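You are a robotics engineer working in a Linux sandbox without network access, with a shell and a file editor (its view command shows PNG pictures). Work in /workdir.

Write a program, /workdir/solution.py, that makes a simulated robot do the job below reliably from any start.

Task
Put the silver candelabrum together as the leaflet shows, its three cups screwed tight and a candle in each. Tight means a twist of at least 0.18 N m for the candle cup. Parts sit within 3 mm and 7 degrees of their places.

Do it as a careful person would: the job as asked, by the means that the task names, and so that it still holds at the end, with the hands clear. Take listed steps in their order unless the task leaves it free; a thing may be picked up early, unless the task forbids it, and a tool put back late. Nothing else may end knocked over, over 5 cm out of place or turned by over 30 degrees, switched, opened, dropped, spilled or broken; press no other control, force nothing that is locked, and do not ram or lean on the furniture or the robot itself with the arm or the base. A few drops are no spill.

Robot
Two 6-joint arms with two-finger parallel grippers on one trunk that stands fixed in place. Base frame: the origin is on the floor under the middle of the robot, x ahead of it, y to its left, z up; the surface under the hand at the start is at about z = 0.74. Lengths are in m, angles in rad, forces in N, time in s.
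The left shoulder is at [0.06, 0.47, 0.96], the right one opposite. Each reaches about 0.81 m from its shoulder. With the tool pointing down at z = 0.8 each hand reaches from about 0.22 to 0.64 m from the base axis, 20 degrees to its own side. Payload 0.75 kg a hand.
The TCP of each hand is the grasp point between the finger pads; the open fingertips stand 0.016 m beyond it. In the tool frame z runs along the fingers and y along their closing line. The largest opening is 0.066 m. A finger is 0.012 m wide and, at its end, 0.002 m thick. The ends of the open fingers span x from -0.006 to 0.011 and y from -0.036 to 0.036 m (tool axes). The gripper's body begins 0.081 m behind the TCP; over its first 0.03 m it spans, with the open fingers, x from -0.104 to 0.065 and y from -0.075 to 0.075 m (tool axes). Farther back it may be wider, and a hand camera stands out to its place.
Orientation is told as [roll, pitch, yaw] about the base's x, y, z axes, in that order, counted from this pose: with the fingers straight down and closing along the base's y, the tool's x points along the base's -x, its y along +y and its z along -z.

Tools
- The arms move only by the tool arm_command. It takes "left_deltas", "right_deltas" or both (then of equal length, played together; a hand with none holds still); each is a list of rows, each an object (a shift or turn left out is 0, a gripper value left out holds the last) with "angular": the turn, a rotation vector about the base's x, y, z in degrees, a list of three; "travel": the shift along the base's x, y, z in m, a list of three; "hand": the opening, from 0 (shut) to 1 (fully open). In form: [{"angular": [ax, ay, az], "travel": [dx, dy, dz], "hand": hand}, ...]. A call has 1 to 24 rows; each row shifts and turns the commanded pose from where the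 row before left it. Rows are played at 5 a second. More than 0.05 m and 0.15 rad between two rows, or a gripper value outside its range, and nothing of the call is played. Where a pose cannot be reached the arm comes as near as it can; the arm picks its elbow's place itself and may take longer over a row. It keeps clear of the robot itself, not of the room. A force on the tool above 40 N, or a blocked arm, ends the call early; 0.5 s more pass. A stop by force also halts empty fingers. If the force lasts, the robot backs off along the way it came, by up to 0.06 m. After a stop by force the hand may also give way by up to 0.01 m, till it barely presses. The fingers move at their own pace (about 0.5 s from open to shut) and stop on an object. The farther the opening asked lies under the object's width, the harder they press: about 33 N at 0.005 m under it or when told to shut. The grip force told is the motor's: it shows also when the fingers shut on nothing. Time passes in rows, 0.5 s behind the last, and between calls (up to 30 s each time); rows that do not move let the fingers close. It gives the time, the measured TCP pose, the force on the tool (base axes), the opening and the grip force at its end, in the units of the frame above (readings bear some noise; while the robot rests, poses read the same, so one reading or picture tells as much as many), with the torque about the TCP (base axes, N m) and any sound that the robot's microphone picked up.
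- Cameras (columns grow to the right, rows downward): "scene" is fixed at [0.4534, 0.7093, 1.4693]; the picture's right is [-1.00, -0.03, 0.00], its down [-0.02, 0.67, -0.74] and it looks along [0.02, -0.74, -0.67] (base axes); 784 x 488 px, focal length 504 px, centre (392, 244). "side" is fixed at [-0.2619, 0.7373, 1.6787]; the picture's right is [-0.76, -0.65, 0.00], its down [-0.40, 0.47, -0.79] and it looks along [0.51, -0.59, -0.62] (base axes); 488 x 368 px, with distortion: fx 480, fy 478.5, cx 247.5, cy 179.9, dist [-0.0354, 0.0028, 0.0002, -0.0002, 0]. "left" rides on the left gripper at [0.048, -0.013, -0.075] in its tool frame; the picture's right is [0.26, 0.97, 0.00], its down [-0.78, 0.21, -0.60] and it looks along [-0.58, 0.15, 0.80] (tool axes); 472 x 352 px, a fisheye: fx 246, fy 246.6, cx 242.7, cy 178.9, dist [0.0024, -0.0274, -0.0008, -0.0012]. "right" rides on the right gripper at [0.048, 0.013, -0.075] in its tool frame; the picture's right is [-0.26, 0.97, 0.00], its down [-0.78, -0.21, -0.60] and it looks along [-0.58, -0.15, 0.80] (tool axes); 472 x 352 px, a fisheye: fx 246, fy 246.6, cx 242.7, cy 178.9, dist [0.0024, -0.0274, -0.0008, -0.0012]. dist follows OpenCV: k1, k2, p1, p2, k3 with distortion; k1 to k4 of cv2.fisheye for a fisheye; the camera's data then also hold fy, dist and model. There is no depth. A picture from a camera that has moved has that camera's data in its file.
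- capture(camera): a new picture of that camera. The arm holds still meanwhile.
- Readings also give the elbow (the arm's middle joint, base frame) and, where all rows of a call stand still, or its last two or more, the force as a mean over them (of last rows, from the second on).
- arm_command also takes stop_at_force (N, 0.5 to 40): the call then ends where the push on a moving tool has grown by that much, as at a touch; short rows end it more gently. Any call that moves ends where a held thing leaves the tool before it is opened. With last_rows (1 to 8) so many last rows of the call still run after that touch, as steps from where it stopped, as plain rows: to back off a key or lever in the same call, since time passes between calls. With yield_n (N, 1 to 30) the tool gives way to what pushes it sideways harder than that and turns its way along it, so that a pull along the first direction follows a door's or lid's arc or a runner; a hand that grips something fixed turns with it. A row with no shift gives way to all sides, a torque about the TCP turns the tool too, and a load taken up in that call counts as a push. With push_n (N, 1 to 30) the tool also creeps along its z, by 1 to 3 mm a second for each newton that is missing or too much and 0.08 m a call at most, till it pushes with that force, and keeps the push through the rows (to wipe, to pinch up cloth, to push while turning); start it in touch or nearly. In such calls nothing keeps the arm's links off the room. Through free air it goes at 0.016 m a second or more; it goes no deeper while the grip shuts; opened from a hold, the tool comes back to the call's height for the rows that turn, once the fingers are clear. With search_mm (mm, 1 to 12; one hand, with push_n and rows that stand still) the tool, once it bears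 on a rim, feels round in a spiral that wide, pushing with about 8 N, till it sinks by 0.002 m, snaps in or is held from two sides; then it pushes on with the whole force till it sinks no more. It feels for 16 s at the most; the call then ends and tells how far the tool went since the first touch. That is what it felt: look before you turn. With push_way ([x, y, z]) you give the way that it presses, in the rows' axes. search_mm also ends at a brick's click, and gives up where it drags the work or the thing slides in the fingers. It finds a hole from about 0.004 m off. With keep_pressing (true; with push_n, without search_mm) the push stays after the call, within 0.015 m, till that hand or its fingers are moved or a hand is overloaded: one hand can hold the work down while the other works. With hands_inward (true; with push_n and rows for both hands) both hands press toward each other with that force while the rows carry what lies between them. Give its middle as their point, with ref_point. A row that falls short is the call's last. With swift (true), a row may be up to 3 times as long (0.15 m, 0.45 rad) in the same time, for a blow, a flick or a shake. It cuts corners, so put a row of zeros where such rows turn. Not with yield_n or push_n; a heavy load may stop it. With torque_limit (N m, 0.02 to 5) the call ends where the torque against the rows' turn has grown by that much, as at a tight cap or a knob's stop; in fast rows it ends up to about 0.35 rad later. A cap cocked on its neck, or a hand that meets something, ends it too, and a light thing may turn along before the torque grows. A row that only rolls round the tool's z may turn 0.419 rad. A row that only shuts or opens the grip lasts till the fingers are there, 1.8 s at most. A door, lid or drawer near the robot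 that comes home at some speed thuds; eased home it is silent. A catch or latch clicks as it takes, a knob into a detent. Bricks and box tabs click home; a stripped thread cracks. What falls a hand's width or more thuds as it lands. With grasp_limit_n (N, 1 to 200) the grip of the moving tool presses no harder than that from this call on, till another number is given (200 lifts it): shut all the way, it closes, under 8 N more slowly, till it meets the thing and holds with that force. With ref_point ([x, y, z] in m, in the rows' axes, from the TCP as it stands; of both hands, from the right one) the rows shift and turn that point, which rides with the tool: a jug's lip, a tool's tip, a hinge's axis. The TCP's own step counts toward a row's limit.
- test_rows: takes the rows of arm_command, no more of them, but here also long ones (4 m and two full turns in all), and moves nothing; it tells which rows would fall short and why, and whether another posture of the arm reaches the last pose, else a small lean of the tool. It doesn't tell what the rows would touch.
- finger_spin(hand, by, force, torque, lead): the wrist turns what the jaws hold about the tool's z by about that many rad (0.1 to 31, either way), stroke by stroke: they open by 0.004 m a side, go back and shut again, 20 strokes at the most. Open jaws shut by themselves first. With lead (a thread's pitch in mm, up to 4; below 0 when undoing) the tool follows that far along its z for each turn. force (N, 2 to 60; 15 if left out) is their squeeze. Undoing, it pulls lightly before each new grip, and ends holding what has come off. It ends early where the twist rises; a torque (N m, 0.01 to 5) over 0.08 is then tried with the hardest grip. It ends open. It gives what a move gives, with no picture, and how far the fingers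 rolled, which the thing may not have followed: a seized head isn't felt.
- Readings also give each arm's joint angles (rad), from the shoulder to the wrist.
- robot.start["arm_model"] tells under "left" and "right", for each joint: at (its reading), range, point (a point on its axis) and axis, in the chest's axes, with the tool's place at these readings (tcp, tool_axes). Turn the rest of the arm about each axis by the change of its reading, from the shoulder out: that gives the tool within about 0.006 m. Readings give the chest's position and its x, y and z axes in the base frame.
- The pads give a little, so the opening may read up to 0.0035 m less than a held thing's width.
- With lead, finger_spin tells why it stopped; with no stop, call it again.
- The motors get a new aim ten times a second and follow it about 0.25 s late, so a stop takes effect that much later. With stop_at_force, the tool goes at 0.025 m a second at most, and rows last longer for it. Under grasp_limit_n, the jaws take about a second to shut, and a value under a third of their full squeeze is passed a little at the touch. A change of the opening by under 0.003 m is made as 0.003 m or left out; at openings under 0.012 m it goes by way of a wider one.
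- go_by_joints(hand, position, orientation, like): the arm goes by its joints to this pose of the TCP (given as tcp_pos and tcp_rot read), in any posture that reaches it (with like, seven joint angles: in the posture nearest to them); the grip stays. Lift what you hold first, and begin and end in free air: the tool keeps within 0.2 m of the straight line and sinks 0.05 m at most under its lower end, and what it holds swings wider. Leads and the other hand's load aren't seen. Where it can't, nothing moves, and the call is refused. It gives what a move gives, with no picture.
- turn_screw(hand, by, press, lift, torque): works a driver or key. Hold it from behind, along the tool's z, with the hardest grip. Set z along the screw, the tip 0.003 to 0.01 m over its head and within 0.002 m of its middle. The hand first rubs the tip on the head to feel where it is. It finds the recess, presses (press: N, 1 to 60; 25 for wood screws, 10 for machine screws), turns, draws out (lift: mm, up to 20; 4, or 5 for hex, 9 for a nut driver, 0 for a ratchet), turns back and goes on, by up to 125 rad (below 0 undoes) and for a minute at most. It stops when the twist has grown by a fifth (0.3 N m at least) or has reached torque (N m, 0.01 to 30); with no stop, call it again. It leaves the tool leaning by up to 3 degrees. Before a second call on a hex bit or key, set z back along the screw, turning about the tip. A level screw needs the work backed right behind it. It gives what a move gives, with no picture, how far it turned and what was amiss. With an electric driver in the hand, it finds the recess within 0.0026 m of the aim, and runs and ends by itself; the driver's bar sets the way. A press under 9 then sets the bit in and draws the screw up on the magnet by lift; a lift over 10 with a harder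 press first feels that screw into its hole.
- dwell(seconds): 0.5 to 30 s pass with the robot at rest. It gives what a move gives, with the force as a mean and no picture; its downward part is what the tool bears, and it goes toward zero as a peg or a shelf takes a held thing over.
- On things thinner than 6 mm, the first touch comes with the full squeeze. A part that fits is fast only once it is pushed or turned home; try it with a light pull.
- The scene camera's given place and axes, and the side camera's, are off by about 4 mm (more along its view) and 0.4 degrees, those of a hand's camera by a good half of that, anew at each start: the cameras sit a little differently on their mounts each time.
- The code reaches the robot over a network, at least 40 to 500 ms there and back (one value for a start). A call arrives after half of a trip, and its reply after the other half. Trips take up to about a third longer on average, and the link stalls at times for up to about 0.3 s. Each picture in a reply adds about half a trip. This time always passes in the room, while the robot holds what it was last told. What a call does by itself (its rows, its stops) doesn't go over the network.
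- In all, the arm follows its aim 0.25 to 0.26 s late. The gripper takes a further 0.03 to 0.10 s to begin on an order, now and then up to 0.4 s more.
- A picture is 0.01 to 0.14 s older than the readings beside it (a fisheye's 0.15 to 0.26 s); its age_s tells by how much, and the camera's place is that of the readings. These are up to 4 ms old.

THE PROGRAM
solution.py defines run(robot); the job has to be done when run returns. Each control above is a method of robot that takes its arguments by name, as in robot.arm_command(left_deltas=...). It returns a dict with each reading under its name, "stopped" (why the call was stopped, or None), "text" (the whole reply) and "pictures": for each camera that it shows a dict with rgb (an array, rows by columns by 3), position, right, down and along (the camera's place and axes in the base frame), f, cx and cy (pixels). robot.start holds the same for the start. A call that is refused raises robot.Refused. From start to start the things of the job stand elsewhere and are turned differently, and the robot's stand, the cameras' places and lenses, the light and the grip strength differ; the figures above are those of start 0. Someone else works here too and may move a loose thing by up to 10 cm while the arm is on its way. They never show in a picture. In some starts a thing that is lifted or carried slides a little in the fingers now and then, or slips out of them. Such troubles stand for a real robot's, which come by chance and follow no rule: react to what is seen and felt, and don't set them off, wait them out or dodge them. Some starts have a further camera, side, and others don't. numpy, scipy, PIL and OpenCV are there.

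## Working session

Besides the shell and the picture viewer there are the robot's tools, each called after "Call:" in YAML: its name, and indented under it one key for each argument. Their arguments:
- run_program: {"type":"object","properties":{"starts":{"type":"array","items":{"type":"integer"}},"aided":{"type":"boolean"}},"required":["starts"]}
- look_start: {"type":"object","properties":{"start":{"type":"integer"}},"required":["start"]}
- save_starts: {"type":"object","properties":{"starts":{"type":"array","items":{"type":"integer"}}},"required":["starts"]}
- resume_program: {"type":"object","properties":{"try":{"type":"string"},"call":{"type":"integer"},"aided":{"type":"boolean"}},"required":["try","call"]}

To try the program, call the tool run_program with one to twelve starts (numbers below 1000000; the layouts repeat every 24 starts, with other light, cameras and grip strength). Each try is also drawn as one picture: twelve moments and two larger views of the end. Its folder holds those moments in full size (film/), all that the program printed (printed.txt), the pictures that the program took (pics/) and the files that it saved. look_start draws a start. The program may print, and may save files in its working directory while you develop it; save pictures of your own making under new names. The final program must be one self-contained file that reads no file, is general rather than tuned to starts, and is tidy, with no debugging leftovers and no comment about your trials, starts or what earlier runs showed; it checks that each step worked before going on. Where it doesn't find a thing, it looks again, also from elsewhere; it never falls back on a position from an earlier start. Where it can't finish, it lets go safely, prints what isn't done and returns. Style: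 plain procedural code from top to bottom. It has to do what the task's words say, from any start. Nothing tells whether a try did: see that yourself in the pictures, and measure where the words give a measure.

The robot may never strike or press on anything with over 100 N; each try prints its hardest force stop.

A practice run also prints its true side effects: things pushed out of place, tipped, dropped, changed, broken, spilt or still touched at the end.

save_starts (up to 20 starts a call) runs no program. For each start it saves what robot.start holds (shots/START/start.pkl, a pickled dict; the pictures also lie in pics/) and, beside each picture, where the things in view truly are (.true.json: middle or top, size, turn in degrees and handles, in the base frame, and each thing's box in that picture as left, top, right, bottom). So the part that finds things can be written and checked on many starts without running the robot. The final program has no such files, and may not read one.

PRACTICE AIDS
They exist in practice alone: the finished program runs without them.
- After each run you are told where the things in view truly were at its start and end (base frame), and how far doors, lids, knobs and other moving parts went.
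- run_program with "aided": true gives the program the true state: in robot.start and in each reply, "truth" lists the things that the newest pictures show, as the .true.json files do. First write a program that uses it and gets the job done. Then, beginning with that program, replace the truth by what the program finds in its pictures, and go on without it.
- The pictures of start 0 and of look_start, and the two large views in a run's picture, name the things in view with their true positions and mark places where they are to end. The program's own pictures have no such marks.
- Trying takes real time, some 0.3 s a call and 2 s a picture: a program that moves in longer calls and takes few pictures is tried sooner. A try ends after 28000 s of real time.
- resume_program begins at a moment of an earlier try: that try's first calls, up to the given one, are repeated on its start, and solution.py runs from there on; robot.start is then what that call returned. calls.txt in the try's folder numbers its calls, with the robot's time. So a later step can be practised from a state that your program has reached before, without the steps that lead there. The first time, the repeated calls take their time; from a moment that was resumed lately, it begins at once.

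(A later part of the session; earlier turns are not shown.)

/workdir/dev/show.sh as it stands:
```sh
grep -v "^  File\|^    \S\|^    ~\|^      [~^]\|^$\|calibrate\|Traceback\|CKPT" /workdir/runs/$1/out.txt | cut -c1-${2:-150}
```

```bash
cd /workdir; cat dev/src/i_plan.py
```

```text
# ---------------------------------------------------------------- planning

ORDER = ("collar", "stem", "knop", "branch", "riser", "pan", "cup", "nozzle", "candle")
TRIPLE = ORDER[5:]
# Heights over the foot's underside: where a part ends on the middle socket, and where it begins to slide on.
SEAT = {"collar": 0.026, "stem": 0.042, "knop": 0.090, "branch": 0.117, "riser": 0.126, "pan": 0.152, "cup": 0.154,
        "nozzle": 0.174, "candle": 0.168}
ROD_TOP = 0.1635
MOUTH = dict.fromkeys(ORDER, ROD_TOP) | {"branch": 0.1725, "nozzle": 0.190, "candle": 0.196}
OUTER_DROP = 0.022
# Where a part is gripped: the height on its axis, the place for it on the pads (x and z), and its width there.
GRIP = {"foot": (0.07, 0.003, 0.002, 0.006), "collar": (0.011, 0.003, 0.008, 0.036), "stem": (0.019, 0.003, 0.006, 0.038),
        "knop": (0.0105, 0.003, 0.008, 0.032), "branch": (0.0, 0.003, 0.008, 0.025), "riser": (0.014, 0.003, 0.008, 0.024),
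        "pan": (0.0095, 0.003, 0.008, 0.053), "cup": (0.022, 0.0005, 0.007, 0.034), "nozzle": (0.0195, 0.003, 0.008, 0.040),
        "candle": (0.045, 0.003, 0.004, 0.020)}
HOVER = 0.035
LANE = 0.073
HEADINGS = np.radians(np.arange(0, 360, 15))


def sockets(kind):
    return (0, 1, 2) if kind in TRIPLE else (0,)


def socket_places(site, heading):
    """Where each socket's heights are counted from."""
    along = SPAN * rot_z(heading)[:, 0]
    return [spot(site, TABLE), spot(site, TABLE - OUTER_DROP) + along, spot(site, TABLE - OUTER_DROP) - along]


def set_sockets(site, heading):
    state.update(heading=heading, sockets=socket_places(site, heading))


def seated(kind, index):
    axes = rot_z(state["heading"]) if kind == "branch" else np.eye(3)
    return {"kind": kind, "p": state["sockets"][index] + UP * SEAT[kind], "axes": axes}


def world_now(*without):
    parts = [part for part in state["loose"] + [state["foot"]] if not any(part is w for w in without)]
    return all_posts(parts + [seated(*place) for place in state["done"]])


def world_then(kind, index, part):
    """The obstacles at the time when a part is due on a socket."""
    stage = ORDER.index(kind)
    built = [seated(k, i) for k in ORDER[:stage + 1] for i in sockets(k) if (k, i) != (kind, index)]
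    loose_parts = [p for p in state["loose"] if p is not part and ORDER.index(p["kind"]) >= stage]
    return all_posts(built + loose_parts + [dict(state["foot"], p=state["sockets"][0])])


def grips(part):
    """The ways to grip a part: a class, the tool's attitude in the part's axes, the pad point, the width and a cost."""
    kind = part["kind"]
    _, x, z, width = GRIP[kind]
    pad, options = np.array([x, 0, z]), []
    if kind == "branch":
        for azimuth, swing, roll in itertools.product((90, -90), (0, 20, -20, 35, -35), (90, -90)):
            turned = attitude(*np.radians([azimuth + swing, 90, roll]))
            options.append((("faces", azimuth, swing, roll), turned, np.array([x, 0, 0.0205]), 0.018, abs(swing) / 40))
        for azimuth, lean in itertools.product((0, 20, -20, 160, 180, -160), (0, 15, -15, 30)):
            options.append((("flanks", azimuth, lean), attitude(*np.radians([azimuth, lean])), pad, width, abs(lean) / 30))
    elif upright(part):
        higher = {"cup": 0.008, "candle": 0.014, "riser": 0.005}.get(kind, 0.0)
        for lean, azimuth in itertools.product((0, 20, 35, 45), HEADINGS):
            options.append((("full", lean), attitude(azimuth, np.radians(lean)), pad, width, 0.0))
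        for lean, azimuth in itertools.product((35, 40, 45, 50, 55, 60), np.radians(np.arange(-90, 91, 10))):
            turned = part["axes"].T @ attitude(azimuth, np.radians(lean))
            options.append((("tips", lean), turned, np.array([x, 0, 0.0115]) - higher * turned[2], width, 2.5))
    else:
        for lean, azimuth in itertools.product(range(-175, 181, 5), (0, np.pi)):
            options.append((("lying", lean), attitude(azimuth, np.radians(lean)), pad, width, 0.0))
    return options


def strain(q):
    """How awkward a posture is: near a limit, or so stretched that the joints stick."""
    margin = np.minimum(q - JOINT_LOW, JOINT_HIGH - q)
    return float(np.exp(-margin / [0.2, 0.1, 0.3, 0.2, 0.15, 0.3]) @ [1, 2, 3, 0.5, 1.5, 0.3])


def judge(arm, p, axes, width, obstacles, rise, limit=np.inf):
    """The cost of coming straight down to a pose; infinite if the arm can't, the hand has no room or it passes a limit."""
    joints = [joints_for(arm, p + UP * h, axes) for h in (0, rise)]
    if joints[0] is None or joints[1] is None or np.abs(joints[0] - joints[1]).max() > 0.7:
        return np.inf
    cost = max(map(strain, joints))
    if cost >= limit:
        return np.inf
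    room = clearance(arm, np.linspace(*joints, 3), width, obstacles)
    return cost + 2.5 * np.exp(-room / 0.007) + (0.004 / room) ** 2 if room > 0.001 else np.inf


def grasp(part, arm, grip):
    """The tool's pose for a grip on a part, with the fingertips kept off the table, and how the part then sits in it."""
    _, turned, pad, width, _ = grip
    axes = part["axes"] @ turned
    p = part["p"] + GRIP[part["kind"]][0] * part["axes"][:, 2] - axes @ pad
    lowest = p[2] + min(((FINGER_TIP + [0, width / 2, 0]) * [1, side, 1] @ axes[2]).min() for side in (1, -1))
    p = p + axes[:, 2] * min(lowest - TABLE - 0.0014, 0) / max(-axes[2, 2], 0.5)
    top = posts(part)[:, 4].max()
    return {"arm": arm, "grip": grip, "p": p, "axes": axes, "open": min(width + (0.024 if width < 0.01 else 0.015), OPEN),
            "rise": max(0.04, top + 0.018 - lowest),
            "held": {"kind": part["kind"], "p": (part["p"] - p) @ axes, "axes": turned.T}}


def ways_up(part):
    """A part as it lies, and end for end if that makes no difference to it."""
    if part["kind"] not in ("collar", "knop", "riser") or upright(part):
        return [part]
    return [part, dict(part, p=part["p"] + height(part["kind"]) * part["axes"][:, 2], axes=part["axes"] * [-1, 1, -1])]


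def pickups(part, obstacles):
    """The cheapest grasp of each class for each arm."""
    best = {}
    for way, lying in enumerate(ways_up(part)):
        for arm, grip in itertools.product(ARMS, grips(lying)):
            if (lying["axes"] @ grip[1])[2, 2] > -0.5 or gap(part["p"], SHOULDER[arm]) > 0.82:
                continue
            pick, key = dict(grasp(lying, arm, grip), way=way), (arm, grip[0])
            limit = best[key]["cost"] if key in best else np.inf
            pick["cost"] = grip[4] + judge(arm, pick["p"], pick["axes"], pick["open"], obstacles, pick["rise"], limit - grip[4])
            if pick["cost"] < limit:
                best[key] = pick
    return sorted(best.values(), key=lambda pick: pick["cost"])


def holding(held, p, axes):
    """The tool's pose that brings a held part to a pose."""
    tool_axes = axes @ held["axes"].T
    return p - tool_axes @ held["p"], tool_axes


def placement(pick, p, axes, obstacles, rise, extra=lambda heading, pose: 0.0):
    """The cheapest heading at which to bring a held part down to a pose. Returns the cost and the part's axes."""
    best = np.inf, axes
    for heading in HEADINGS:
        turned = rot_z(heading) @ axes
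        pose = holding(pick["held"], p, turned)
        cost = judge(pick["arm"], *pose, pick["open"], obstacles, rise, best[0])
        if cost < best[0] and from_posts(pose[0] + UP * rise + in_tool(pick["held"]) @ pose[1].T, obstacles).min() > 0.004:
            best = min(best, (cost + extra(heading, pose), turned), key=lambda option: option[0])
    return best


def heading_cost(site, heading):
    """How hard the outer sockets are to reach with the fingers straight down, should the branch turn a little."""
    cost = 0.0
    for slip in (-0.35, 0, 0.35):
        for place in socket_places(site, heading + slip)[1:]:
            cost += min(np.exp((gap(place, SHOULDER[arm]) - 0.55) / 0.02) + 0.3 * (arm != state["busy"]) for arm in ARMS)
    return float(cost)


def mounting(pick, index, obstacles):
    """The cost of putting a held part on a socket, and the part's axes as it goes on."""
    kind, arm, base = pick["held"]["kind"], pick["arm"], state["sockets"][index]
    lean = np.degrees(np.arccos(np.clip(-pick["held"]["axes"][2, 2], -1, 1)))
    if kind == "cup" and lean > 8:
        return np.inf, np.eye(3)

    def extra(heading, pose):
        if kind == "branch":
            return heading_cost(base, heading)
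        if kind == "cup":
            return 0.3 * abs(joints_for(arm, *pose)[5] + 2.2)
        return 0.02 * abs(lean - 35) if kind in ORDER[:2] else 0.012 * lean

    low = max(SEAT[kind], MOUTH[kind] - 0.02)
    return placement(pick, base + UP * low, np.eye(3), obstacles, MOUTH[kind] + HOVER - low, extra)


def direct(part, index, known):
    """The cheapest way for one arm to take a part straight to a socket; `known` keeps the mountings worked out so far."""
    obstacles = world_then(part["kind"], index, part)
    best = {"total": np.inf}
    for pick in pickups(part, obstacles):
        if pick["cost"] < best["total"]:
            key = index, pick["arm"], pick["grip"][0]
            if key not in known:
                cost, goal = mounting(pick, index, obstacles)
                known[key] = cost, goal @ pick["held"]["axes"].T
            cost, tool_axes = known[key]
            best = min(best, dict(pick, total=pick["cost"] + cost, goal=tool_axes @ pick["held"]["axes"]), key=lambda p: p["total"])
    return best


def assignment(kind):
    """Pair the loose parts of a kind with its empty sockets. Gives (part, socket, plan) in the order of the sockets."""
    parts, known = [p for p in state["loose"] if p["kind"] == kind], {}
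    empty = [i for i in sockets(kind) if (kind, i) not in state["done"]][:len(parts)]
    plans = [{i: direct(part, i, known) for i in empty} for part in parts]

    def cost(k, i):
        return min(plans[k][i]["total"], 20 + gap(parts[k]["p"], state["sockets"][i]))

    order = min(itertools.permutations(range(len(parts)), len(empty)), key=lambda o: sum(map(cost, o, empty)))
    return [(parts[k], i, plans[k][i]) for k, i in zip(order, empty)]


def free_spots(kind, arm, goal_arm, obstacles):
    """Open places on the mat that one arm can reach, those first that suit the other arm too."""
    spots = plane((0.46, 0.0), (0.22, 0.56), 0.01, TABLE).reshape(-1, 3).astype(float)
    size = 0.03 if kind == "branch" else radius(kind)
    apart = np.hypot(*(spots[:, None, :2] - obstacles[:, :2]).T).T - obstacles[:, 2] - 0.02 * (obstacles[:, 4] > 0.8)
    room = np.minimum(apart.min(1), floor_room(spots)) - size
    own, next_one = (np.linalg.norm((spots - SHOULDER[a])[:, :2], axis=1) for a in (arm, goal_arm))
    cost = 3 * np.exp(-room / 0.025) + np.exp((own - 0.66) / 0.03) + ((next_one - 0.44) / 0.14) ** 2 + 99 * (room < 0.008)
    found = []
    while len(found) < 10 and cost.min() < 20:
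        found.append((cost.min(), spots[cost.argmin()]))
        cost[np.linalg.norm(spots - found[-1][1], axis=1) < 0.035] = 99
    return found


def relay(part, index, keep_clear=NO_POSTS):
    """A grasp and a resting pose that bring a part nearer to going on its socket; None if there is none."""
    kind, known = part["kind"], {}
    now = world_now(part)
    later = np.r_[now, world_then(kind, index, part), keep_clear]
    goal_arm = min(ARMS, key=lambda arm: gap(SHOULDER[arm], state["sockets"][index]))
    picks = pickups(part, now)
    best = {"total": np.inf}
    for arm in {pick["arm"] for pick in picks}:
        goals = ARMS if kind in ORDER[:5] and arm != goal_arm else (goal_arm,)
        for spot_cost, place in sorted((s for goal in goals for s in free_spots(kind, arm, goal, later)), key=lambda s: s[0]):
            if spot_cost > best["total"] or gap(place, part["p"]) < 0.03 and upright(part):
                continue
            p, axes = resting(kind, place, 0.0, np.pi / 2 if kind == "branch" else 0.0)
            options = [(pick["cost"] + cost, pick, turned) for pick in [k for k in picks if k["arm"] == arm][:14]
                       for cost, turned in [placement(pick, p, axes, now, pick["rise"])] if cost < np.inf]
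            if options:
                cost, pick, turned = min(options, key=lambda option: option[0])
                before = dict(part)
                part.update(p=p, axes=turned)
                onward = min(direct(part, index, known)["total"], 12 + 20 * gap(place, SHOULDER[goal_arm]))
                part.update(before)
                best = min(best, dict(pick, total=spot_cost + cost + onward, rest=(p, turned)), key=lambda b: b["total"])
    return best if best["total"] < np.inf else None


def blockers(part):
    """The loose parts in the way of a part's best grasp, nearest first, and the room that this grasp needs."""
    others = [p for p in state["loose"] if p is not part]
    for pick in pickups(part, world_now(part, *others))[:1]:
        q = joints_for(pick["arm"], pick["p"], pick["axes"])
        lane = [[*(pick["p"] - back * pick["axes"][:, 2])[:2], 0.06, TABLE, 0.8] for back in (0, 0.06, 0.12, 0.18)]
        near = [p for p in others if clearance(pick["arm"], [q], pick["open"], posts(p)) < min(
            0.006, clearance(pick["arm"], [q], pick["open"], NO_POSTS))]
        return sorted(near, key=lambda p: gap(p["p"], part["p"])), np.array(lane)
    return [], NO_POSTS


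def next_relay(part, index, keep_clear=NO_POSTS, depth=3):
    """The part to move next so that a part gets nearer to its socket, and the plan for that; None if there is none."""
    plan = relay(part, index, keep_clear)
    if plan is not None:
        return part, plan
    in_the_way, lane = blockers(part) if depth else ([], NO_POSTS)
    for neighbour in in_the_way:
        move = next_relay(neighbour, 0, np.r_[keep_clear, lane], depth - 1)
        if move is not None:
            return move
    return None


def from_lane(points, start, ends):
    """How far each point is from the line between a start and each end, seen from above."""
    ways, offsets = (ends - start)[:, None, :2], (points - start)[None, :, :2]
    along = np.clip((ways * offsets).sum(2) / ((ways ** 2).sum(2) + 1e-9), 0, 1)
    return np.linalg.norm(offsets - along[..., None] * ways, axis=2)


def choose_site():
    """Where to build: well within one arm's reach, near the other's, with room around and few parts in the foot's way."""
    foot, parts = spot(state["foot"]["p"], TABLE), state["loose"]
    state["busy"] = min(ARMS, key=lambda arm: sum(gap(p["p"], SHOULDER[arm]) for p in parts if p["kind"] in TRIPLE))
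    sites = np.r_[plane((0.4, 0.0), (0.12, 0.3), 0.01, TABLE).reshape(-1, 3), [foot]]
    near, far = (np.linalg.norm((sites - SHOULDER[arm])[:, :2], axis=1) for arm in (state["busy"], other(state["busy"])))
    cost = ((near - 0.47) / 0.035) ** 2 + np.exp((far - 0.63) / 0.03) + np.exp((0.33 - sites[:, 0]) / 0.02)
    cost += 3 * np.exp((0.075 - np.min([floor_room(foot + f * (sites - foot)) for f in np.linspace(0.2, 1, 9)], 0)) / 0.01)
    for pieces in map(posts, parts):
        cost += 0.6 * ((from_lane(pieces[:, :3], foot, sites) - pieces[:, 2]).min(1) < LANE)
        cost += 0.4 * np.exp((pieces[-1, 2] - np.linalg.norm(sites[:, :2] - pieces[-1, :2], axis=1)) / 0.08)
    cost[-1] -= 1.0
    site = sites[cost.argmin()]
    set_sockets(site, min(HEADINGS, key=lambda heading: heading_cost(site, heading)))


def plan_slide():
    """The best grasp for sliding the foot to the site, with the parts in its way and the room that it needs."""
    foot, site, best = state["foot"], state["sockets"][0], {"total": np.inf}
    by_foot = [(from_lane(pieces[:, :3], foot["p"], site[None]) - pieces[:, 2]).min() < LANE for pieces in map(posts, state["loose"])]
    _, x, z, width = GRIP["foot"]
    for arm, lean, azimuth, swing in itertools.product(ARMS, np.radians([45, 55]), HEADINGS, (0, -0.5, 0.5)):
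        pick = grasp(foot, arm, (("slide",), attitude(azimuth, lean), np.array([x, 0, z]), width, 0.0))
        end = pick["p"] + site - foot["p"], rot_z(swing) @ pick["axes"]
        path = straight_line(arm, (pick["p"], pick["axes"]), end, 0.03)
        cost = np.inf if path is None else 0.5 * abs(swing) + max(map(strain, path))
        if cost < best["total"]:
            cost += judge(arm, pick["p"], pick["axes"], pick["open"], posts(foot)[2:], pick["rise"])
            cost += judge(arm, *end, pick["open"], NO_POSTS, pick["rise"])
        if cost < best["total"] and clearance(arm, path, pick["open"], NO_POSTS) > 0.005:
            in_the_way = [part for part, near in zip(state["loose"], by_foot)
                          if near or clearance(arm, path, pick["open"], posts(part)) < 0.008]
            points = [carried(arm, np.array([0, 0, -back]), q)[:2] for q in path for back in (0, 0.07, 0.14)]
            plan = dict(pick, cost=cost, total=cost + 1.5 * len(in_the_way), way=0, end=end, in_the_way=in_the_way,
                        lane=np.array([[*xy, LANE, TABLE, TABLE + 0.03] for xy in points]))
            best = min(best, plan, key=lambda option: option["total"])
    return best
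```

```bash
cd /workdir; cat dev/src/j_act.py
```

```text
# ---------------------------------------------------------------- getting about and looking closely

def travel(arm, goal, width, obstacles, held=None):
    """Take an arm to a posture by a clear way; empty fingers open to a width as it starts."""
    corners = None if goal is None else route(arm, read_joints(arm), goal, width, obstacles, held)
    if corners is None:
        raise RuntimeError("the " + arm + " arm has no clear way")
    path = [q for a, b in zip(corners, corners[1:]) for q in joint_line(arm, a, b)]
    follow(arm, path, None if held else width, rest=2)


def park(arm):
    if np.abs(read_joints(arm) - parking(arm)).max() > 0.1:
        travel(arm, parking(arm), OPEN, world_now())


def rise_to(arm, z, **options):
    """Lift the tool straight up to a height, or as nearly straight as the arm can."""
    p, axes = tool(arm)
    if z > p[2] + 0.002 and not glide(arm, spot(p, z), axes, 0.012, **options):
        q = read_joints(arm)
        follow(arm, joint_line(arm, q, raised(arm, q, z - p[2]), 0.012), **options)


def look_at(arm, place, obstacles):
    """Two pictures of a place from different sides."""
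    options = []
    for azimuth, lean, distance in itertools.product(HEADINGS, (0.1, 0.45), (0.11, 0.14, 0.17)):
        axes = attitude(azimuth, lean)
        q = joints_for(arm, place - axes @ [-0.02, 0, distance], axes)
        if q is not None:
            options.append((strain(q) + 0.3 * np.abs(q - read_joints(arm)).sum() + 20 * distance, azimuth, q))
    views, used = [], []
    for _, azimuth, q in sorted(options, key=lambda option: option[0]):
        if len(views) < 2 and all(np.cos(azimuth - a) < 0.3 for a in used) and clearance(arm, [q], OPEN, obstacles) > 0.02:
            travel(arm, q, OPEN, obstacles)
            views.append(take_view(arm))
            used.append(azimuth)
    return views


def best_fit(views, kind, poses, freedom):
    """The best of the fits from several starting poses, the earlier ones preferred, and the share of it confirmed."""
    fits = [fit(views, kind, pose, freedom, 0.003) for pose in poses]
    merits = [share * min(count / 20, 1) - 0.02 * (k > 0) for k, (_, share, count) in enumerate(fits)]
    pose, share, count = fits[int(np.argmax(merits))]
    keep(views, kind, poses[0], pose, share, count)  # dev
    return pose, share * min(count / 20, 1)


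def without_held(view, held):
    """A view with the held part blanked out."""
    p, axes = true_pose(view["arm"], view["q"])
    pixels = project(view, p + (held["p"] + surface(held["kind"]) @ held["axes"].T) @ axes.T)
    mask = np.ones(view["clear"].shape, np.uint8)
    columns, rows = np.clip(np.round(pixels).astype(int), 0, np.array(mask.shape[::-1]) - 1).T
    mask[rows, columns] = 0
    return dict(view, clear=view["clear"] * cv2.erode(mask, np.ones((9, 9), np.uint8)))


def check_hold(pick, views):
    """Correct where the held part sits in the fingers, in case it has slid."""
    held, local = pick["held"], []
    for view in views:
        p, axes = true_pose(view["arm"], view["q"])
        local.append(dict(view, origin=(view["origin"] - p) @ axes, axes=axes.T @ view["axes"]))
    kind, pinch = held["kind"], GRIP[held["kind"]][0] * held["axes"][:, 2]
    down = unit(-tool(pick["arm"])[1][2] * [1, 0, 1])
    poses = [(held["p"] + pinch - rot_y(tilt) @ pinch + slide * down, rot_y(tilt) @ held["axes"])
             for slide in (0, 0.003, 0.006) for tilt in (0, 0.12, -0.12)]
    (p, axes), share = best_fit(local, kind, poses, loose([0.001, 0.0003, 0.001], [0, 0.02, 0], about=pinch))
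    note("   hold", mm(p - held["p"]), np.degrees(turn_between(held["axes"], axes)[1]).round(1), round(share, 2))  # dev
    if share > (0.2 if kind == "branch" else 0.3):
        held.update(p=p, axes=axes)


# ---------------------------------------------------------------- taking and setting down

def doubt(place, complaint):
    """Ask for a new survey, unless the last one was made for this very place and has confirmed it."""
    if not any(np.linalg.norm(place - earlier) < 0.005 for earlier in state["doubted"]):
        state["doubted"].append(place)
        raise RuntimeError(complaint)


def still_there(arm, part):
    """A part as the hand above it sees it."""
    views, kind, offset = [take_view(arm)], part["kind"], 0.0
    if kind == "foot":
        kind, offset = "rod", UP * (ROD_TOP - height("rod"))
    freedom, flanks = resting_freedom(part)
    (p, axes), share = locate(views, kind, (part["p"] + offset, part["axes"]), shifts_within([0.01, 0.01, 0]), freedom, flanks)
    note("   there", mm(p - offset - part["p"]), round(share, 2))  # dev
    if share > (0.3 if upright(part) else 0.22):
        return dict(part, p=p - offset, axes=axes)
    doubt(part["p"], "the " + part["kind"] + " isn't where it was")
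    return part


def seize(part, plan):
    """Close the fingers on a part on the table. Returns the grasp as it really is."""
    arm, kind, width = plan["arm"], part["kind"], plan["grip"][3]
    note("take", kind, mm(part["p"]), arm, plan["grip"][0], round(plan["cost"], 1))  # dev
    park(other(arm))
    travel(arm, joints_for(arm, plan["p"] + UP * plan["rise"], plan["axes"], 0.03), plan["open"], world_now())
    seen = ways_up(still_there(arm, part))[plan["way"]]
    pick = grasp(seen, arm, plan["grip"])
    pinch = pick["held"]["p"] + GRIP[kind][0] * pick["held"]["axes"][:, 2]
    come_down(arm, pinch, pick["p"] + pick["axes"] @ pinch, pick["axes"], 0.0008)
    p, axes = tool(arm)
    pick["held"]["p"] += ((pick["p"] + pick["axes"] @ pinch - p) @ axes - pinch) * [1, 0, 1]
    state["open"] = pick["open"]
    gripped = set_fingers(arm, 0, 14 if kind == "candle" else 200)
    note("   gripped", gripped, state["reply"][arm + "_finger_force"])  # dev
    if not max(width - 0.0075, 0.003) < gripped < width + 0.003:
        raise RuntimeError("the fingers didn't get the " + kind)
    return dict(pick, width=gripped, source=(seen["p"], seen["axes"]))


def take(part, plan):
    pick = seize(part, plan)
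    state.update(holding=pick, loose=[other_part for other_part in state["loose"] if other_part is not part])
    rise_to(pick["arm"], tool(pick["arm"])[0][2] + pick["rise"])
    return pick


def let_go(pick):
    state["holding"] = None
    set_fingers(pick["arm"], pick["open"], 200)


def set_down(pick, p, axes):
    """Stand or lay the held part on the table. Returns the part at its new place."""
    arm, held, kind = pick["arm"], pick["held"], pick["held"]["kind"]
    note("set down", kind, mm(p))  # dev
    above = holding(held, p + UP * pick["rise"], axes)
    travel(arm, joints_for(arm, *above, 0.03), pick["width"], world_now(), held)
    check_hold(pick, [take_view(arm)])
    come_down(arm, held["p"], p + UP * 0.003, holding(held, p, axes)[1], 0.002)
    ease_to(arm, held["p"], p - UP * 0.0015, 0.003, learn=False)
    part = {"kind": kind, "p": spot(carried(arm, held["p"]), p[2]), "axes": axes}
    let_go(pick)
    rise_to(arm, above[0][2], rest=2)
    return part


def move_part(part, plan):
    checkpoint()  # dev
    pick = take(part, plan)
    state["loose"].append(set_down(pick, *plan["rest"]))


def slide_foot(plan):
    """Slide the foot to the building site by its rod; it is too heavy to lift at arm's length."""
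    checkpoint()  # dev
    arm, foot, site = plan["arm"], state["foot"], state["sockets"][0]
    pick = seize(foot, plan)
    if not glide(arm, *plan["end"], 0.007, learn=False):
        raise RuntimeError("the foot can't be slid to the building site")
    note("   slid", mm(tool(arm)[0] - plan["end"][0]), state["reply"][arm + "_contact_force"])  # dev
    follow(arm, [read_joints(arm)], learn=False)
    foot["p"] = spot(carried(arm, pick["held"]["p"] + GRIP["foot"][0] * pick["held"]["axes"][:, 2]), TABLE)
    let_go(pick)
    rise_to(arm, tool(arm)[0][2] + pick["rise"])
    views = look_at(arm, foot["p"], np.r_[world_now(), [[*foot["p"][:2], 0.012, TABLE, TABLE + ROD_TOP]]])
    (p, _), share = locate(views, "foot", (foot["p"], np.eye(3)), shifts_within([0.012, 0.012, 0]), loose([0.003, 0.003, 0.0005]))
    note("   foot", mm(p - site), mm(p - foot["p"]), round(share, 2))  # dev
    if share < 0.3 or gap(p, site) > 0.025:
        raise RuntimeError("the foot isn't at the building site")
    foot["p"] = spot(p, TABLE)
    set_sockets(p, state["heading"])


# ---------------------------------------------------------------- mounting

def beneath(kind, index):
    """The piece that a part is aimed at, and where it should be."""
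    base = state["sockets"][index]
    if kind in ORDER[:5]:
        return "rod", base + UP * (ROD_TOP - height("rod"))
    if kind == "pan" and index:
        return "seat", base + UP * (SEAT["pan"] - 0.013)
    below = ORDER[ORDER.index(kind) - 1]
    return below, base + UP * SEAT[below]


def socket_seen(index, place):
    """Take note of where a socket was seen: the middle one places the foot, an outer one turns the branch."""
    site = state["sockets"][0]
    if index:
        along = (place - site) * (1 if index == 1 else -1)
        set_sockets(site, np.arctan2(along[1], along[0]))
    else:
        set_sockets(place, state["heading"])
        state["foot"]["p"] = state["sockets"][0]


def sight(pick, index, goal):
    """Look at a socket from the sides and from in front, past the held part. Returns where the part begins to slide on."""
    arm, held, kind = pick["arm"], pick["held"], pick["held"]["kind"]
    obstacles, mouth = world_now(), state["sockets"][index] + UP * MOUTH[kind]
    aside = 0.027 * max(0.0, 1 - np.arccos(np.clip(-held["axes"][2, 2], -1, 1)) / 0.52)
    postures = {}
    for step in sorted(range(-5, 6), key=abs):
        p, axes = holding(held, mouth + UP * HOVER, rot_z(0.2 * step) @ goal)
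        q, inner = joints_for(arm, p - aside * axes[:, 0], axes, 0.05 * (step == 0)), postures.get(step - np.sign(step))
        if q is not None and (step == 0 or inner is not None and np.abs(q - inner).max() < 0.6
                              and clearance(arm, [q], pick["width"], obstacles, held) > 0.006):
            postures[step] = q
    if not postures:
        raise RuntimeError("no room to look at the place for the " + kind)
    pair = max(itertools.product(postures, repeat=2),
               key=lambda s: min(s[1] - s[0], 6) - 0.2 * abs(s[0] + s[1]) - 0.5 * sum(strain(postures[k]) for k in s))
    views = []
    for step in [k for k in dict.fromkeys(pair) if k] + [0]:
        travel(arm, postures[step], pick["width"], obstacles, held)
        views.append(take_view(arm))
    check_hold(pick, views[-2:])
    target, expected = beneath(kind, index)
    tipping = 0.009 if index and kind == "pan" else 0.0
    shifts = shifts_within([0.004, 0.016, tipping] if index else [0.007, 0.007, 0], rot_z(state["heading"]))
    (p, _), share = locate([without_held(view, held) for view in views], target, (expected, np.eye(3)), shifts,
                           loose([0.002, 0.002, 0.002 if tipping else 0.0007]))
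    note("   sight", pair, target, mm(p - expected), round(share, 2))  # dev
    if share < 0.22:
        doubt(mouth, "the place for the " + kind + " isn't where it was")
        return mouth
    socket_seen(index, p)
    return mouth + p - expected


def put_on(pick, index, goal, mouth):
    """Bring the held part onto a socket's mouth and feel it in. Returns whether it went in."""
    arm, held, kind = pick["arm"], pick["held"], pick["held"]["kind"]
    point, (p, axes) = held["p"], holding(held, mouth + UP * 0.028, goal)
    q = joints_for(arm, p, axes, 0.05)
    if q is None or np.abs(q - read_joints(arm)).max() > 0.8:
        raise RuntimeError("the " + kind + " has turned too far in the fingers")
    follow(arm, joint_line(arm, read_joints(arm), q, 0.025))
    come_down(arm, point, mouth + UP * 0.004, axes, 0.0004)
    sink = 0.0035
    if kind == "pan" and index:
        mouth, sink = spot(mouth, state["sockets"][index][2] + MOUTH[kind]), 0.0145
    elif kind == "cup":
        beside = mouth + 0.0055 * axes[:, 1]
        line_up(arm, point, beside, 0.001)
        ease_to(arm, point, beside - UP * 0.004, 0.002, learn=False)
        mouth, sink = spot(mouth, carried(arm, point)[2]), 0.0011
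        note("   rim", mm(carried(arm, point) - beside))  # dev
        ease_to(arm, point, beside + UP * 0.004)
        line_up(arm, point, mouth)
    return feel_in(arm, point, mouth, sink)


def slide_home(pick, index):
    """Lower a part that is on its socket as far as the hand has room."""
    arm, held, kind = pick["arm"], pick["held"], pick["held"]["kind"]
    obstacles, base = world_now(), state["sockets"][index][2]
    here, (p, axes) = carried(arm, held["p"]), tool(arm)
    low = max(base + MOUTH[kind] - 0.012, base + SEAT[kind])
    for z in np.linspace(low, base + SEAT[kind], int((low - base - SEAT[kind]) / 0.003) + 2):
        q = joints_for(arm, p + UP * (z - here[2]), axes, 0.02)
        if kind not in TRIPLE and (q is None or clearance(arm, [q], pick["open"], obstacles) < 0.002):
            break
        low = z
    while True:
        z = max(low, here[2] - 0.02)
        ease_to(arm, held["p"], spot(here, z), 0.005, learn=False)
        reached = carried(arm, held["p"])[2]
        note("   slid", mm(reached - base - SEAT[kind]), mm(z - base - SEAT[kind]), mm(carried(arm, held["p"]) - here)[:2])  # dev
        if z == low or reached > here[2] - 0.002:
            break
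        here = spot(here, reached)
    if kind in ("nozzle", "candle") and reached > low + 0.0015:
        ease_to(arm, held["p"], spot(here, low - 0.008), 0.002, learn=False)
        note("   pressed", mm(carried(arm, held["p"])[2] - low))  # dev


def find_heading(views):
    """The mounted branch's heading, the one nearest to the last of the two that look alike, and how well it shows."""
    site, guess = state["sockets"][0], state["heading"]
    ends = [index for index in (1, 2) if ("pan", index) in state["done"]]
    if not ends:
        swings = sorted(np.radians(np.arange(-90, 90, 4)), key=abs)
        poses = [(site + UP * SEAT["branch"], rot_z(guess + swing)) for swing in swings]
        (_, axes), share = best_fit(views, "branch", poses, loose([0.0007] * 3, [0.005, 0.02, 0.04], rot_z(guess)))
        return np.arctan2(axes[1, 0], axes[0, 0]), share
    headings, scores = guess + np.radians(np.arange(-90, 90)), 0.0
    play = shifts_within([0.004, 0, 0 if 0 in state["tight"] else 0.008], step=0.002)
    for index in ends:
        shifts = np.concatenate([socket_places(site, h)[index] - state["sockets"][index] + play @ rot_z(h).T for h in headings])
        scores += edge_scores(views, "pan", (seated("pan", index)["p"], np.eye(3)), shifts).reshape(len(headings), -1).max(1)
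    note("   pans", np.round(np.sort(scores / len(ends))[[-1, -10, 90]], 2))  # dev
    return headings[scores.argmax()], (scores.max() - np.median(scores)) / len(ends)


def look_at_branch(arm):
    """Find out where the branch points. Returns how well it shows."""
    site = state["sockets"][0]
    top = max([site[2] + ROD_TOP] + [posts(seated(*place))[:, 4].max() for place in state["done"]])
    rise_to(arm, top + 0.06)
    heading, share = find_heading(look_at(arm, site + UP * SEAT["branch"], np.r_[world_now(), [[*site[:2], 0.13, TABLE, top]]]))
    note("   heading", np.degrees([state["heading"], heading]).round(1), round(share, 2))  # dev
    set_sockets(site, heading)
    return share


def on_seat(views, kind, index):
    """Whether the views show a part on its seat. A screwed cup may have taken its socket along."""
    place = seated(kind, index)["p"]
    reach = [0.012, 0.012, 0] if kind == "cup" else [0.007, 0.007, 0.008] if kind == "pan" and index else [0.004, 0.004, 0]
    (p, _), share = locate(views, kind, (place, np.eye(3)), shifts_within(reach), loose([0.001, 0.001, 0.002]))
    note("   seated", mm(p - place), round(share, 2))  # dev
    if share > 0.25 and kind == "cup":
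        socket_seen(index, p)
    return share > 0.25


def withdraw(pick, index):
    """Let a mounted part go and lift the hand. Returns whether the part is seen on its seat."""
    arm, kind = pick["arm"], pick["held"]["kind"]
    part = seated(kind, index)
    over_part = tool(arm)[0][2] - carried(arm, pick["held"]["p"])[2]
    let_go(pick)
    if kind == "branch":
        p, axes = tool(arm)
        if pick["grip"][0][0] == "faces" and not glide(arm, p - 0.04 * unit(spot(axes[:, 2], 0)), axes, 0.006):
            command(arm, [{"travel": (-0.008 * unit(spot(axes[:, 2], 0))).tolist()}] * 5)
        return look_at_branch(arm) > 0.22
    rise_to(arm, part["p"][2] + over_part + 0.04, rest=2)
    seen = on_seat([take_view(arm)], kind, index)
    rise_to(arm, max(part["p"][2] + height(kind), state["sockets"][index][2] + ROD_TOP) + 0.04)
    return seen or on_seat(look_at(arm, middle(part), np.r_[world_now(), posts(part)]), kind, index)


def mount(part, index, plan):
    checkpoint()  # dev
    kind, goal = part["kind"], plan["goal"]
    pick = take(part, plan)
    for miss in (0, 0.002, -0.002):
        mouth = sight(pick, index, goal)
        across = np.cross(UP, unit(spot(state["sockets"][index] - state["sockets"][0], 0)))
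        if put_on(pick, index, goal, mouth + miss * across):
            break
        rise_to(pick["arm"], tool(pick["arm"])[0][2] + HOVER + 0.008)
    else:
        raise RuntimeError("the " + kind + " won't go on")
    if kind == "branch":
        set_sockets(state["sockets"][0], np.arctan2(goal[1, 0], goal[0, 0]))
    state["unsure"] = kind, index
    if kind == "cup":
        screw_on(pick, index)
    else:
        slide_home(pick, index)
    if not withdraw(pick, index):
        raise RuntimeError("the " + kind + " isn't to be seen on its seat")
    state["done"].append((kind, index))
    state["unsure"] = None
    if (kind, index) == ("cup", 0):
        look_at_branch(pick["arm"])


# ---------------------------------------------------------------- screwing

WRIST_RANGE = 2.8
# The twist read at the wrist, friction included, at which a cup is tight with a margin.
TIGHT = 0.29
CUP_PAD = np.array([GRIP["cup"][1], 0, GRIP["cup"][2]])
CUP_OPEN = 0.043


def twist(arm):
    """The torque against tightening; a high one is read again, since the readings are noisy."""
    readings = [state["reply"][arm + "_ft_torque"][2]]
    while len(readings) < 4 and np.mean(readings) > TIGHT - 0.07 / len(readings):
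        readings.append(state["robot"].dwell(seconds=0.5)[arm + "_ft_torque"][2])
    return float(np.mean(readings))


def snug(arm):
    """Turn a gripped cup in small steps until it is tight, slips or runs free. Returns the highest twist felt."""
    felt, width = [0.0], opening(arm)
    while read_joints(arm)[5] < WRIST_RANGE and felt[-1] < TIGHT and opening(arm) > width - 0.0018:
        roll(arm, 0.07)
        felt.append(twist(arm))
        note("     snug", round(read_joints(arm)[5], 3), round(felt[-1], 3), opening(arm), mm(tool(arm)[0]))  # dev
        if felt[-1] < max(felt) - 0.1 or len(felt) > 5 and max(felt[-4:]) < max(felt[:-4]) + 0.02:
            break
    return max(felt)


def tighten(arm, index, centre, proud):
    """Turn a cup that stands so far proud of its seat, stroke by stroke, until it is tight. Ends with open fingers."""
    seat, peak, stalls = seated("cup", index)["p"][2], 0.0, 0
    for _ in range(18):
        roll(arm, -WRIST_RANGE - read_joints(arm)[5])
        target = spot(centre, seat + proud + GRIP["cup"][0])
        if abs(carried(arm, CUP_PAD)[2] - target[2]) > 0.0015:
            ease_to(arm, CUP_PAD, target)
        line_up(arm, CUP_PAD, target, 0.0007)
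        if not 0.029 < set_fingers(arm, 0, 200) < 0.037:
            raise RuntimeError("the cup isn't on its thread")
        before = carried(arm, CUP_PAD)
        free = not stalls and roll(arm, 2 * WRIST_RANGE, torque_limit=0.09)
        note("   stroke", free, round(read_joints(arm)[5], 2), state["reply"][arm + "_ft_torque"][2], opening(arm), mm(before - target), mm(carried(arm, CUP_PAD) - target))  # dev
        if free:
            centre = (2 * centre + before + carried(arm, CUP_PAD)) / 4
            proud = max(proud - 0.0009, 0.0)
        else:
            if not index:
                command(arm, [{"travel": [0, 0, -0.009 if stalls else -0.005]}] * 2)
            peak = max(peak, snug(arm))
            stalls += peak > 0.15
            follow(arm, [read_joints(arm)], learn=False)
        set_fingers(arm, CUP_OPEN)
        if not free:
            take_over(arm)
        if peak > TIGHT or stalls == 3:
            break
    if peak < TIGHT - 0.06:
        raise RuntimeError("the cup doesn't get tight")
    state["tight"].add(index)


def screw_on(pick, index):
    """Start a held cup on its thread, turning it about its own axis, and tighten it."""
    arm, point = pick["arm"], pick["held"]["p"]
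    centre = carried(arm, point)
    q = plumb(arm, point, centre - UP * 0.003)
    follow(arm, [trimmed(arm, np.r_[q[:5], angle], point, centre) for angle in np.arange(q[5], WRIST_RANGE, 0.14)], learn=False)
    note("   started", mm(carried(arm, point) - centre), state["reply"][arm + "_ft_torque"][2], opening(arm))  # dev
    state["holding"] = None
    set_fingers(arm, CUP_OPEN)
    tighten(arm, index, centre, 0.0065)
    pick["held"].update(p=CUP_PAD + UP * GRIP["cup"][0])


def retighten(index):
    """Grip a mounted cup anew and turn it until it is tight."""
    checkpoint()  # dev
    cup, obstacles = seated("cup", index), world_now()
    arm = min(ARMS, key=lambda a: gap(SHOULDER[a], cup["p"]))
    axes = attitude(bearing(arm, cup["p"]), 0.0, -WRIST_RANGE + 0.1)
    target = cup["p"] + UP * GRIP["cup"][0]
    note("retighten", index, arm)  # dev
    park(other(arm))
    travel(arm, joints_for(arm, target + UP * 0.05 - axes @ CUP_PAD, axes, 0.05), CUP_OPEN + 0.006, obstacles)
    (p, _), share = locate([take_view(arm)], "cup", (cup["p"] + UP * 0.003, np.eye(3)), shifts_within([0.008, 0.008, 0.003]),
                           loose([0.002] * 3))
    note("   cup", mm(p - cup["p"]), round(share, 2))  # dev
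    if share < 0.25:
        raise RuntimeError("the cup isn't where it was")
    proud = float(np.clip(p[2] - cup["p"][2], 0, 0.007))
    come_down(arm, CUP_PAD, spot(p, target[2] + proud), axes, 0.001)
    tighten(arm, index, p, proud)
    look_at_branch(arm)
```

```bash
cd /workdir; cat dev/src/k_main.py; bash dev/show.sh 025_start30 220 | head -110
```

```text
# ---------------------------------------------------------------- the job

def places_left():
    return [(kind, index) for kind in ORDER for index in sockets(kind) if (kind, index) not in state["done"]]


def look_around():
    """Survey the table and find the foot and the loose parts; what is missing is looked for again from elsewhere."""
    wanted = {"foot": 1} | {kind: n for kind in ORDER if (n := sum(k == kind for k, _ in places_left()))}
    tallest = max((seated(*place)["p"][2] + height(place[0]) for place in state["done"] + [state["unsure"]]
                   if place and place[0] != "branch"), default=0.0)
    views = []
    for offset in ((0, 0, 0, 0, 0, 0), (-0.02, 0.04, 0.01, 15, 0, 0), (-0.01, 0.07, 0.02, -15, 0, 0)):
        for arm in ARMS:
            views += survey(arm, np.array(offset) + [0, 0, max(tallest - 0.925, 0.0), 0, 0, 0])
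        if not state["mat"]:
            for arm in ARMS:
                learn_mat(arm, [view for view in views if view["arm"] == arm])
            calibrate(views)
        parts = find_parts(views, wanted)
        note("found", [(p["kind"], mm(p["p"])[:2].tolist(), round(float(p["axes"][2, 2]), 2), round(p["share"], 2)) for p in parts])  # dev
        missing = [kind for kind, count in wanted.items() for _ in range(count - sum(p["kind"] == kind for p in parts))]
        if not missing:
            break
    if state["unsure"] and state["unsure"][0] in missing:
        state["done"].append(state["unsure"])
    state["unsure"] = None
    if "foot" in missing:
        raise RuntimeError("the foot isn't to be seen")
    state.update(foot=next(p for p in parts if p["kind"] == "foot"), loose=[p for p in parts if p["kind"] != "foot"])
    state["foot"]["p"][2] = TABLE
    if "room" not in state:
        map_room(views, parts)
    if state["done"]:
        set_sockets(state["foot"]["p"], state["heading"])
    if ("branch", 0) in state["done"]:
        set_sockets(state["foot"]["p"], find_heading(best_views(views, state["foot"]["p"] + UP * SEAT["branch"], 6))[0])


def set_up_foot():
    """Clear the way to a building site and slide the foot there."""
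    choose_site()
    note("site", mm(state["sockets"][0]), np.degrees(state["heading"]), state["busy"])  # dev
    if gap(state["foot"]["p"], state["sockets"][0]) < 0.025:
        set_sockets(state["foot"]["p"], state["heading"])
        return
    for _ in range(12):
        plan = plan_slide()
        if plan["total"] == np.inf:
            break
        if not plan["in_the_way"]:
            slide_foot(plan)
            return
        move = next(filter(None, (next_relay(part, 0, plan["lane"]) for part in plan["in_the_way"])), None)
        if move is None:
            break
        move_part(*move)
    raise RuntimeError("the foot's way to the building site can't be cleared")


def lay_out(kind):
    """Move the parts of a kind that can't go straight to their sockets to where they can. Returns the pairing."""
    for _ in range(8):
        pairs = assignment(kind)
        move = next(filter(None, (next_relay(part, index) for part, index, plan in pairs if plan["total"] == np.inf)), None)
        if move is None:
            break
        move_part(*move)
    return pairs


def assemble():
    """Mount what is left, in the leaflet's order."""
    for index in sockets("cup"):
        if ("cup", index) in state["done"] and index not in state["tight"]:
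            retighten(index)
    for kind in dict.fromkeys(kind for kind, _ in places_left()):
        lay_out(kind)
    for kind, _ in places_left():
        pairs = lay_out(kind)
        if not pairs or pairs[0][2]["total"] == np.inf:
            raise RuntimeError("a " + kind + " is missing or out of reach")
        mount(*pairs[0])


def free_hand(arm):
    """Put back what a hand holds, or else loosen its fingers."""
    pick, state["holding"] = state["holding"], None
    if pick and abs(opening(arm) - pick["width"]) < min(0.005, pick["width"] / 2):
        lowest = carried(arm, pick["held"]["p"])[2]
        rise_to(arm, tool(arm)[0][2] + max(TABLE + ROD_TOP + 0.04 - lowest, 0.03))
        set_down(pick, *pick["source"])
    else:
        set_fingers(arm, max(opening(arm), min(state["open"], opening(arm) + 0.02)), 200)


def make_safe():
    """After a mishap: put back what is held, free the fingers and park."""
    for arm in ARMS:
        take_over(arm)
    for arm in sorted(ARMS, key=lambda a: not state["holding"] or state["holding"]["arm"] != a):
        if np.abs(read_joints(arm) - parking(arm)).max() > 0.1:
            free_hand(arm)
            rise_to(arm, tool(arm)[0][2] + 0.06)
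            rise_to(arm, 1.0)
            follow(arm, joint_line(arm, read_joints(arm), parking(arm)), OPEN)


def run(robot):
    state.clear()
    state.update(robot=robot, reply=robot.start, aim={}, mat={}, error={arm: np.zeros(17) for arm in ARMS},
                 pull={arm: np.array([STICTION, -STICTION]) for arm in ARMS}, holding=None, open=OPEN,
                 done=[], unsure=None, tight=set(), doubted=[])
    for _ in range(12):
        try:
            make_safe()
            look_around()
            if not state["done"]:
                set_up_foot()
            assemble()
            for arm in ARMS:
                park(arm)
            return
        except (RuntimeError, robot.Refused) as mishap:
            print("Starting over:", mishap)
            note("MISHAP", traceback.format_exc())  # dev
    try:
        make_safe()
    except (RuntimeError, robot.Refused) as mishap:
        print("The hands aren't parked:", mishap)
    print("Not mounted:", [kind for kind, _ in places_left()], "- cups not tight:", 3 - len(state["tight"]))
 146.1   76 found [('collar', [393.0, 546.1], 1.0, 0.84), ('knop', [439.0, 254.9], 1.0, 0.86), ('riser', [306.5, 395.9], 1.0, 0.86), ('cup', [686.3, -122.1], 1.0, 0.82), ('cup', [688.3, -255.1], 1.0, 0.79), ('foot', [444
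 146.1   76 site [350. -70. 740.] 135.0 right
 146.1   76 take foot [444.8  83.9 740. ] left ('slide',) 1.5
 183.0   79    there [ 0.2  0.2 -0.1] 0.58
 193.3   86    down [-0.5  0.1  1.6]
 194.8   87    gripped 0.0049 32.7
 201.8   89    slid [10.9  5.6  0.3] [-4.7, 13.3, 4.6]
 215.3   96    foot [12.6  9.4  0.1] [1.7 3.7 0.1] 0.64
 215.3   96 take cup [ 686.3 -122.1  740. ] right ('tips', 45) 5.3
 237.5  101    there [0.3 0.2 0.1] 0.78
 248.0  109    down [ 0.3  0.8 -0.9]
 249.4  110    gripped 0.0324 33.2
 251.2  111 set down cup [400.  70. 740.]
 256.3  113    hold [-0.4  0.1 -0.3] 0.0 0.59
 261.5  116    down [-0.8 -1.1 -1.3]
 266.9  119 take cup [ 688.3 -255.1  739.8] right ('full', 35) 1.3
 278.2  122    there [0.7 1.3 0.3] 0.81
 285.4  127    down [ 0.  -0.5  0. ]
 286.7  128    gripped 0.0319 33.5
 288.5  129 set down cup [ 520. -440.  740.]
 295.3  132    hold [0.7 0.1 0.6] 0.2 0.6
 301.1  136    down [-0.7  1.1 -0.4]
 306.9  139 take collar [393.  546.1 739.9] left ('full', 35) 0.7
 325.2  143    there [-0.1 -0.7 -0.3] 0.88
 334.0  150    down [-0.8 -0.3 -0.3]
 336.1  151    gripped 0.0343 32.6
 356.5  159    hold [-0.1  0.2 -0.1] 0.2 0.78
 356.5  159    sight (-2, 4) rod [-0.2  0.8  0.3] 0.5
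 367.8  168    down [-0.1  0.1 -1.3]
 370.2  169    feel 0.0 [ 0.5 -0.5 -6.6]
 372.2  170    slid 112.7 111.3 [-0.2  0.1]
 374.3  171    slid 95.0 92.7 [0.  0.2]
 376.3  172    slid 77.0 75.0 [-0.1 -0. ]
 378.2  173    slid 59.3 57.0 [0.4 0.2]
 380.2  174    slid 40.8 39.3 [ 0.3 -0.3]
 382.0  175    slid 26.1 26.9 [-0.4  0.6]
 385.2  178    seated [ 0.5 -0.2  0.5] 0.87
 388.8  179 take stem [329.1 270.1 740.1] left ('full', 35) 0.4
 398.4  182    there [ 0.2 -0.6  0.1] 0.61
 407.7  189    down [0.  0.1 0.9]
 409.0  190    gripped 0.0392 33.2
 429.5  198    hold [ 0.3  0.2 -0.1] 0.1 0.47
 429.5  198    sight (-2, 4) rod [ 0.4 -0.7 -0.3] 0.55
 438.4  205    down [-0.5  0.2 -0.9]
 440.9  206    feel 0.0 [ 0.2  0.1 -6.3]
 442.9  207    slid 96.5 94.9 [ 0.1 -0.2]
 444.9  208    slid 77.4 76.5 [-0.1  0.1]
 446.9  209    slid 56.8 57.4 [-0.1  0.1]
 448.9  210    slid 36.8 36.8 [-0.4  0.8]
 450.8  211    slid 17.0 16.8 [-0.3  0.9]
 452.4  212    slid 2.6 3.0 [0.  1.2]
 455.9  215    seated [ 0.2  1.1 -0.1] 0.8
 459.1  216 take knop [439.  254.9 740. ] left ('full', 35) 0.6
 466.9  219    there [-0.3  0.  -0.1] 0.72
 473.7  224    down [ 0.4 -0.3 -0.2]
 475.1  225    gripped 0.0316 33.0
 494.2  233    hold [0.1 0.5 0.8] 0.2 0.86
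 494.2  233    sight (-2, 4) rod [0.  0.3 0.3] 0.36
 505.5  242    down [ 0.1 -2.6  1.6]
 508.3  243    feel 0.0 [-0.2 -0.5 -7.9]
 510.3  244    slid 47.6 45.9 [ 0.5 -0.3]
 512.3  245    slid 28.4 27.6 [ 0.7 -0.6]
 514.3  246    slid 10.2 8.4 [ 0.5 -0.7]
 515.9  247    slid 1.1 -0.0 [ 0.5 -0.6]
 519.5  250    seated [ 0.4 -0.9 -0.3] 0.82
 521.9  251 take branch [529.8 402.9 761.9] left ('flanks', -160, 30) 3.6
 527.0  253    there [ 0.2 -0.6 -0.7] 0.39
 534.6  258    down [-0.3 -0.4  3.8]
 536.0  259    gripped 0.0278 33.1
 550.6  266    hold [1.5 0.  2.5] 6.6 0.15
 550.6  266    sight (-3, 3) rod [ 0.6 -0.3 -0.3] 0.34
 560.2  274    down [-1.8 -1.8  1.5]
 562.8  275    feel 0.0 [-0.8 -2.7 -3.6]
 564.9  276    slid 37.1 31.7 [ 1.2 -1.7]
 567.1  277    slid 25.4 17.1 [ 2.1 -2.8]
 569.2  278    slid 18.9 5.4 [ 3.6 -4.4]
 571.5  279    slid 14.8 -0.0 [ 3.  -5.4]
 582.8  285    heading [120.   97.6] 0.12
RuntimeError: the branch isn't to be seen on its seat
 724.6  358 found [('cup', [398.8, 70.0], 1.0, 0.84), ('riser', [306.1, 396.2], 1.0, 0.85), ('cup', [519.2, -438.7], 1.0, 0.71), ('candle', [582.0, 136.6], 0.0, 0.72), ('nozzle', [473.9, -48.2], 1.0, 0.81), ('candle', [6
 724.6  358 take cup [ 299.4 -213.8  740.2] right ('full', 20) 0.4
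 762.8  361    there [-0.  -0.6 -0.2] 0.52
 767.8  364    down [-0.2 -0.4 -0.9]
 769.2  365    gripped 0.0324 32.9
 771.0  366 set down cup [ 510. -270.  740.]
 780.5  369    hold [-0.4  0.3 -0. ] -0.1 0.82
 785.5  372    down [0.5 0.3 1.2]
 791.2  375 take cup [398.8  70.  740.2] left ('full', 20) 0.2
 809.2  378    there [ 0.   0.3 -0.3] 0.9
 816.9  383    down [ 0.2 -0.5 -1. ]
 818.4  384    gripped 0.0324 32.9
 820.1  385 set down cup [440. 210. 740.]
 827.7  388    hold [ 0.1 -0.   0.2] -0.2 0.55
 832.3  391    down [-1.4  1.1 -0.9]
 837.2  394 take branch [ 341.5 -133.7  752.7] right ('faces', -90, -20, 90) 1.7
 855.0  398    there [-0.4 -0.1  0.3] 0.33
 860.0  401    down [ 0.2 -0.  -0.3]
 861.4  402    gripped 0.0178 33.1
 880.4  410    hold [-1.2  0.1 -0.4] -0.4 0.14
 880.4  410    sight (-3, 3) rod [-0.7  0.1  0.5] 0.31
 885.2  413    down [ 0.2 -0.1  0.2]
 887.7  414    feel 0.0 [ 1.1  1.  -6.3]
 889.7  415    slid 38.0 31.9 [0.4 1.2]
 911.0  423    heading [120.  116.6] 0.47
 911.0  423 take riser [306.1 396.2 740.1] left ('full', 35) 0.8
 924.2  427    there [ 0.3 -1.  -0.1] 0.67
 929.0  430    down [ 0.1  0.7 -0.7]
 930.4  431    gripped 0.0197 32.7
 950.6  439    hold [-0.7  0.2 -0.7] 0.6 0.78
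 950.6  439    sight (-2, 4) rod [1.1 0.7 0.2] 0.48
```

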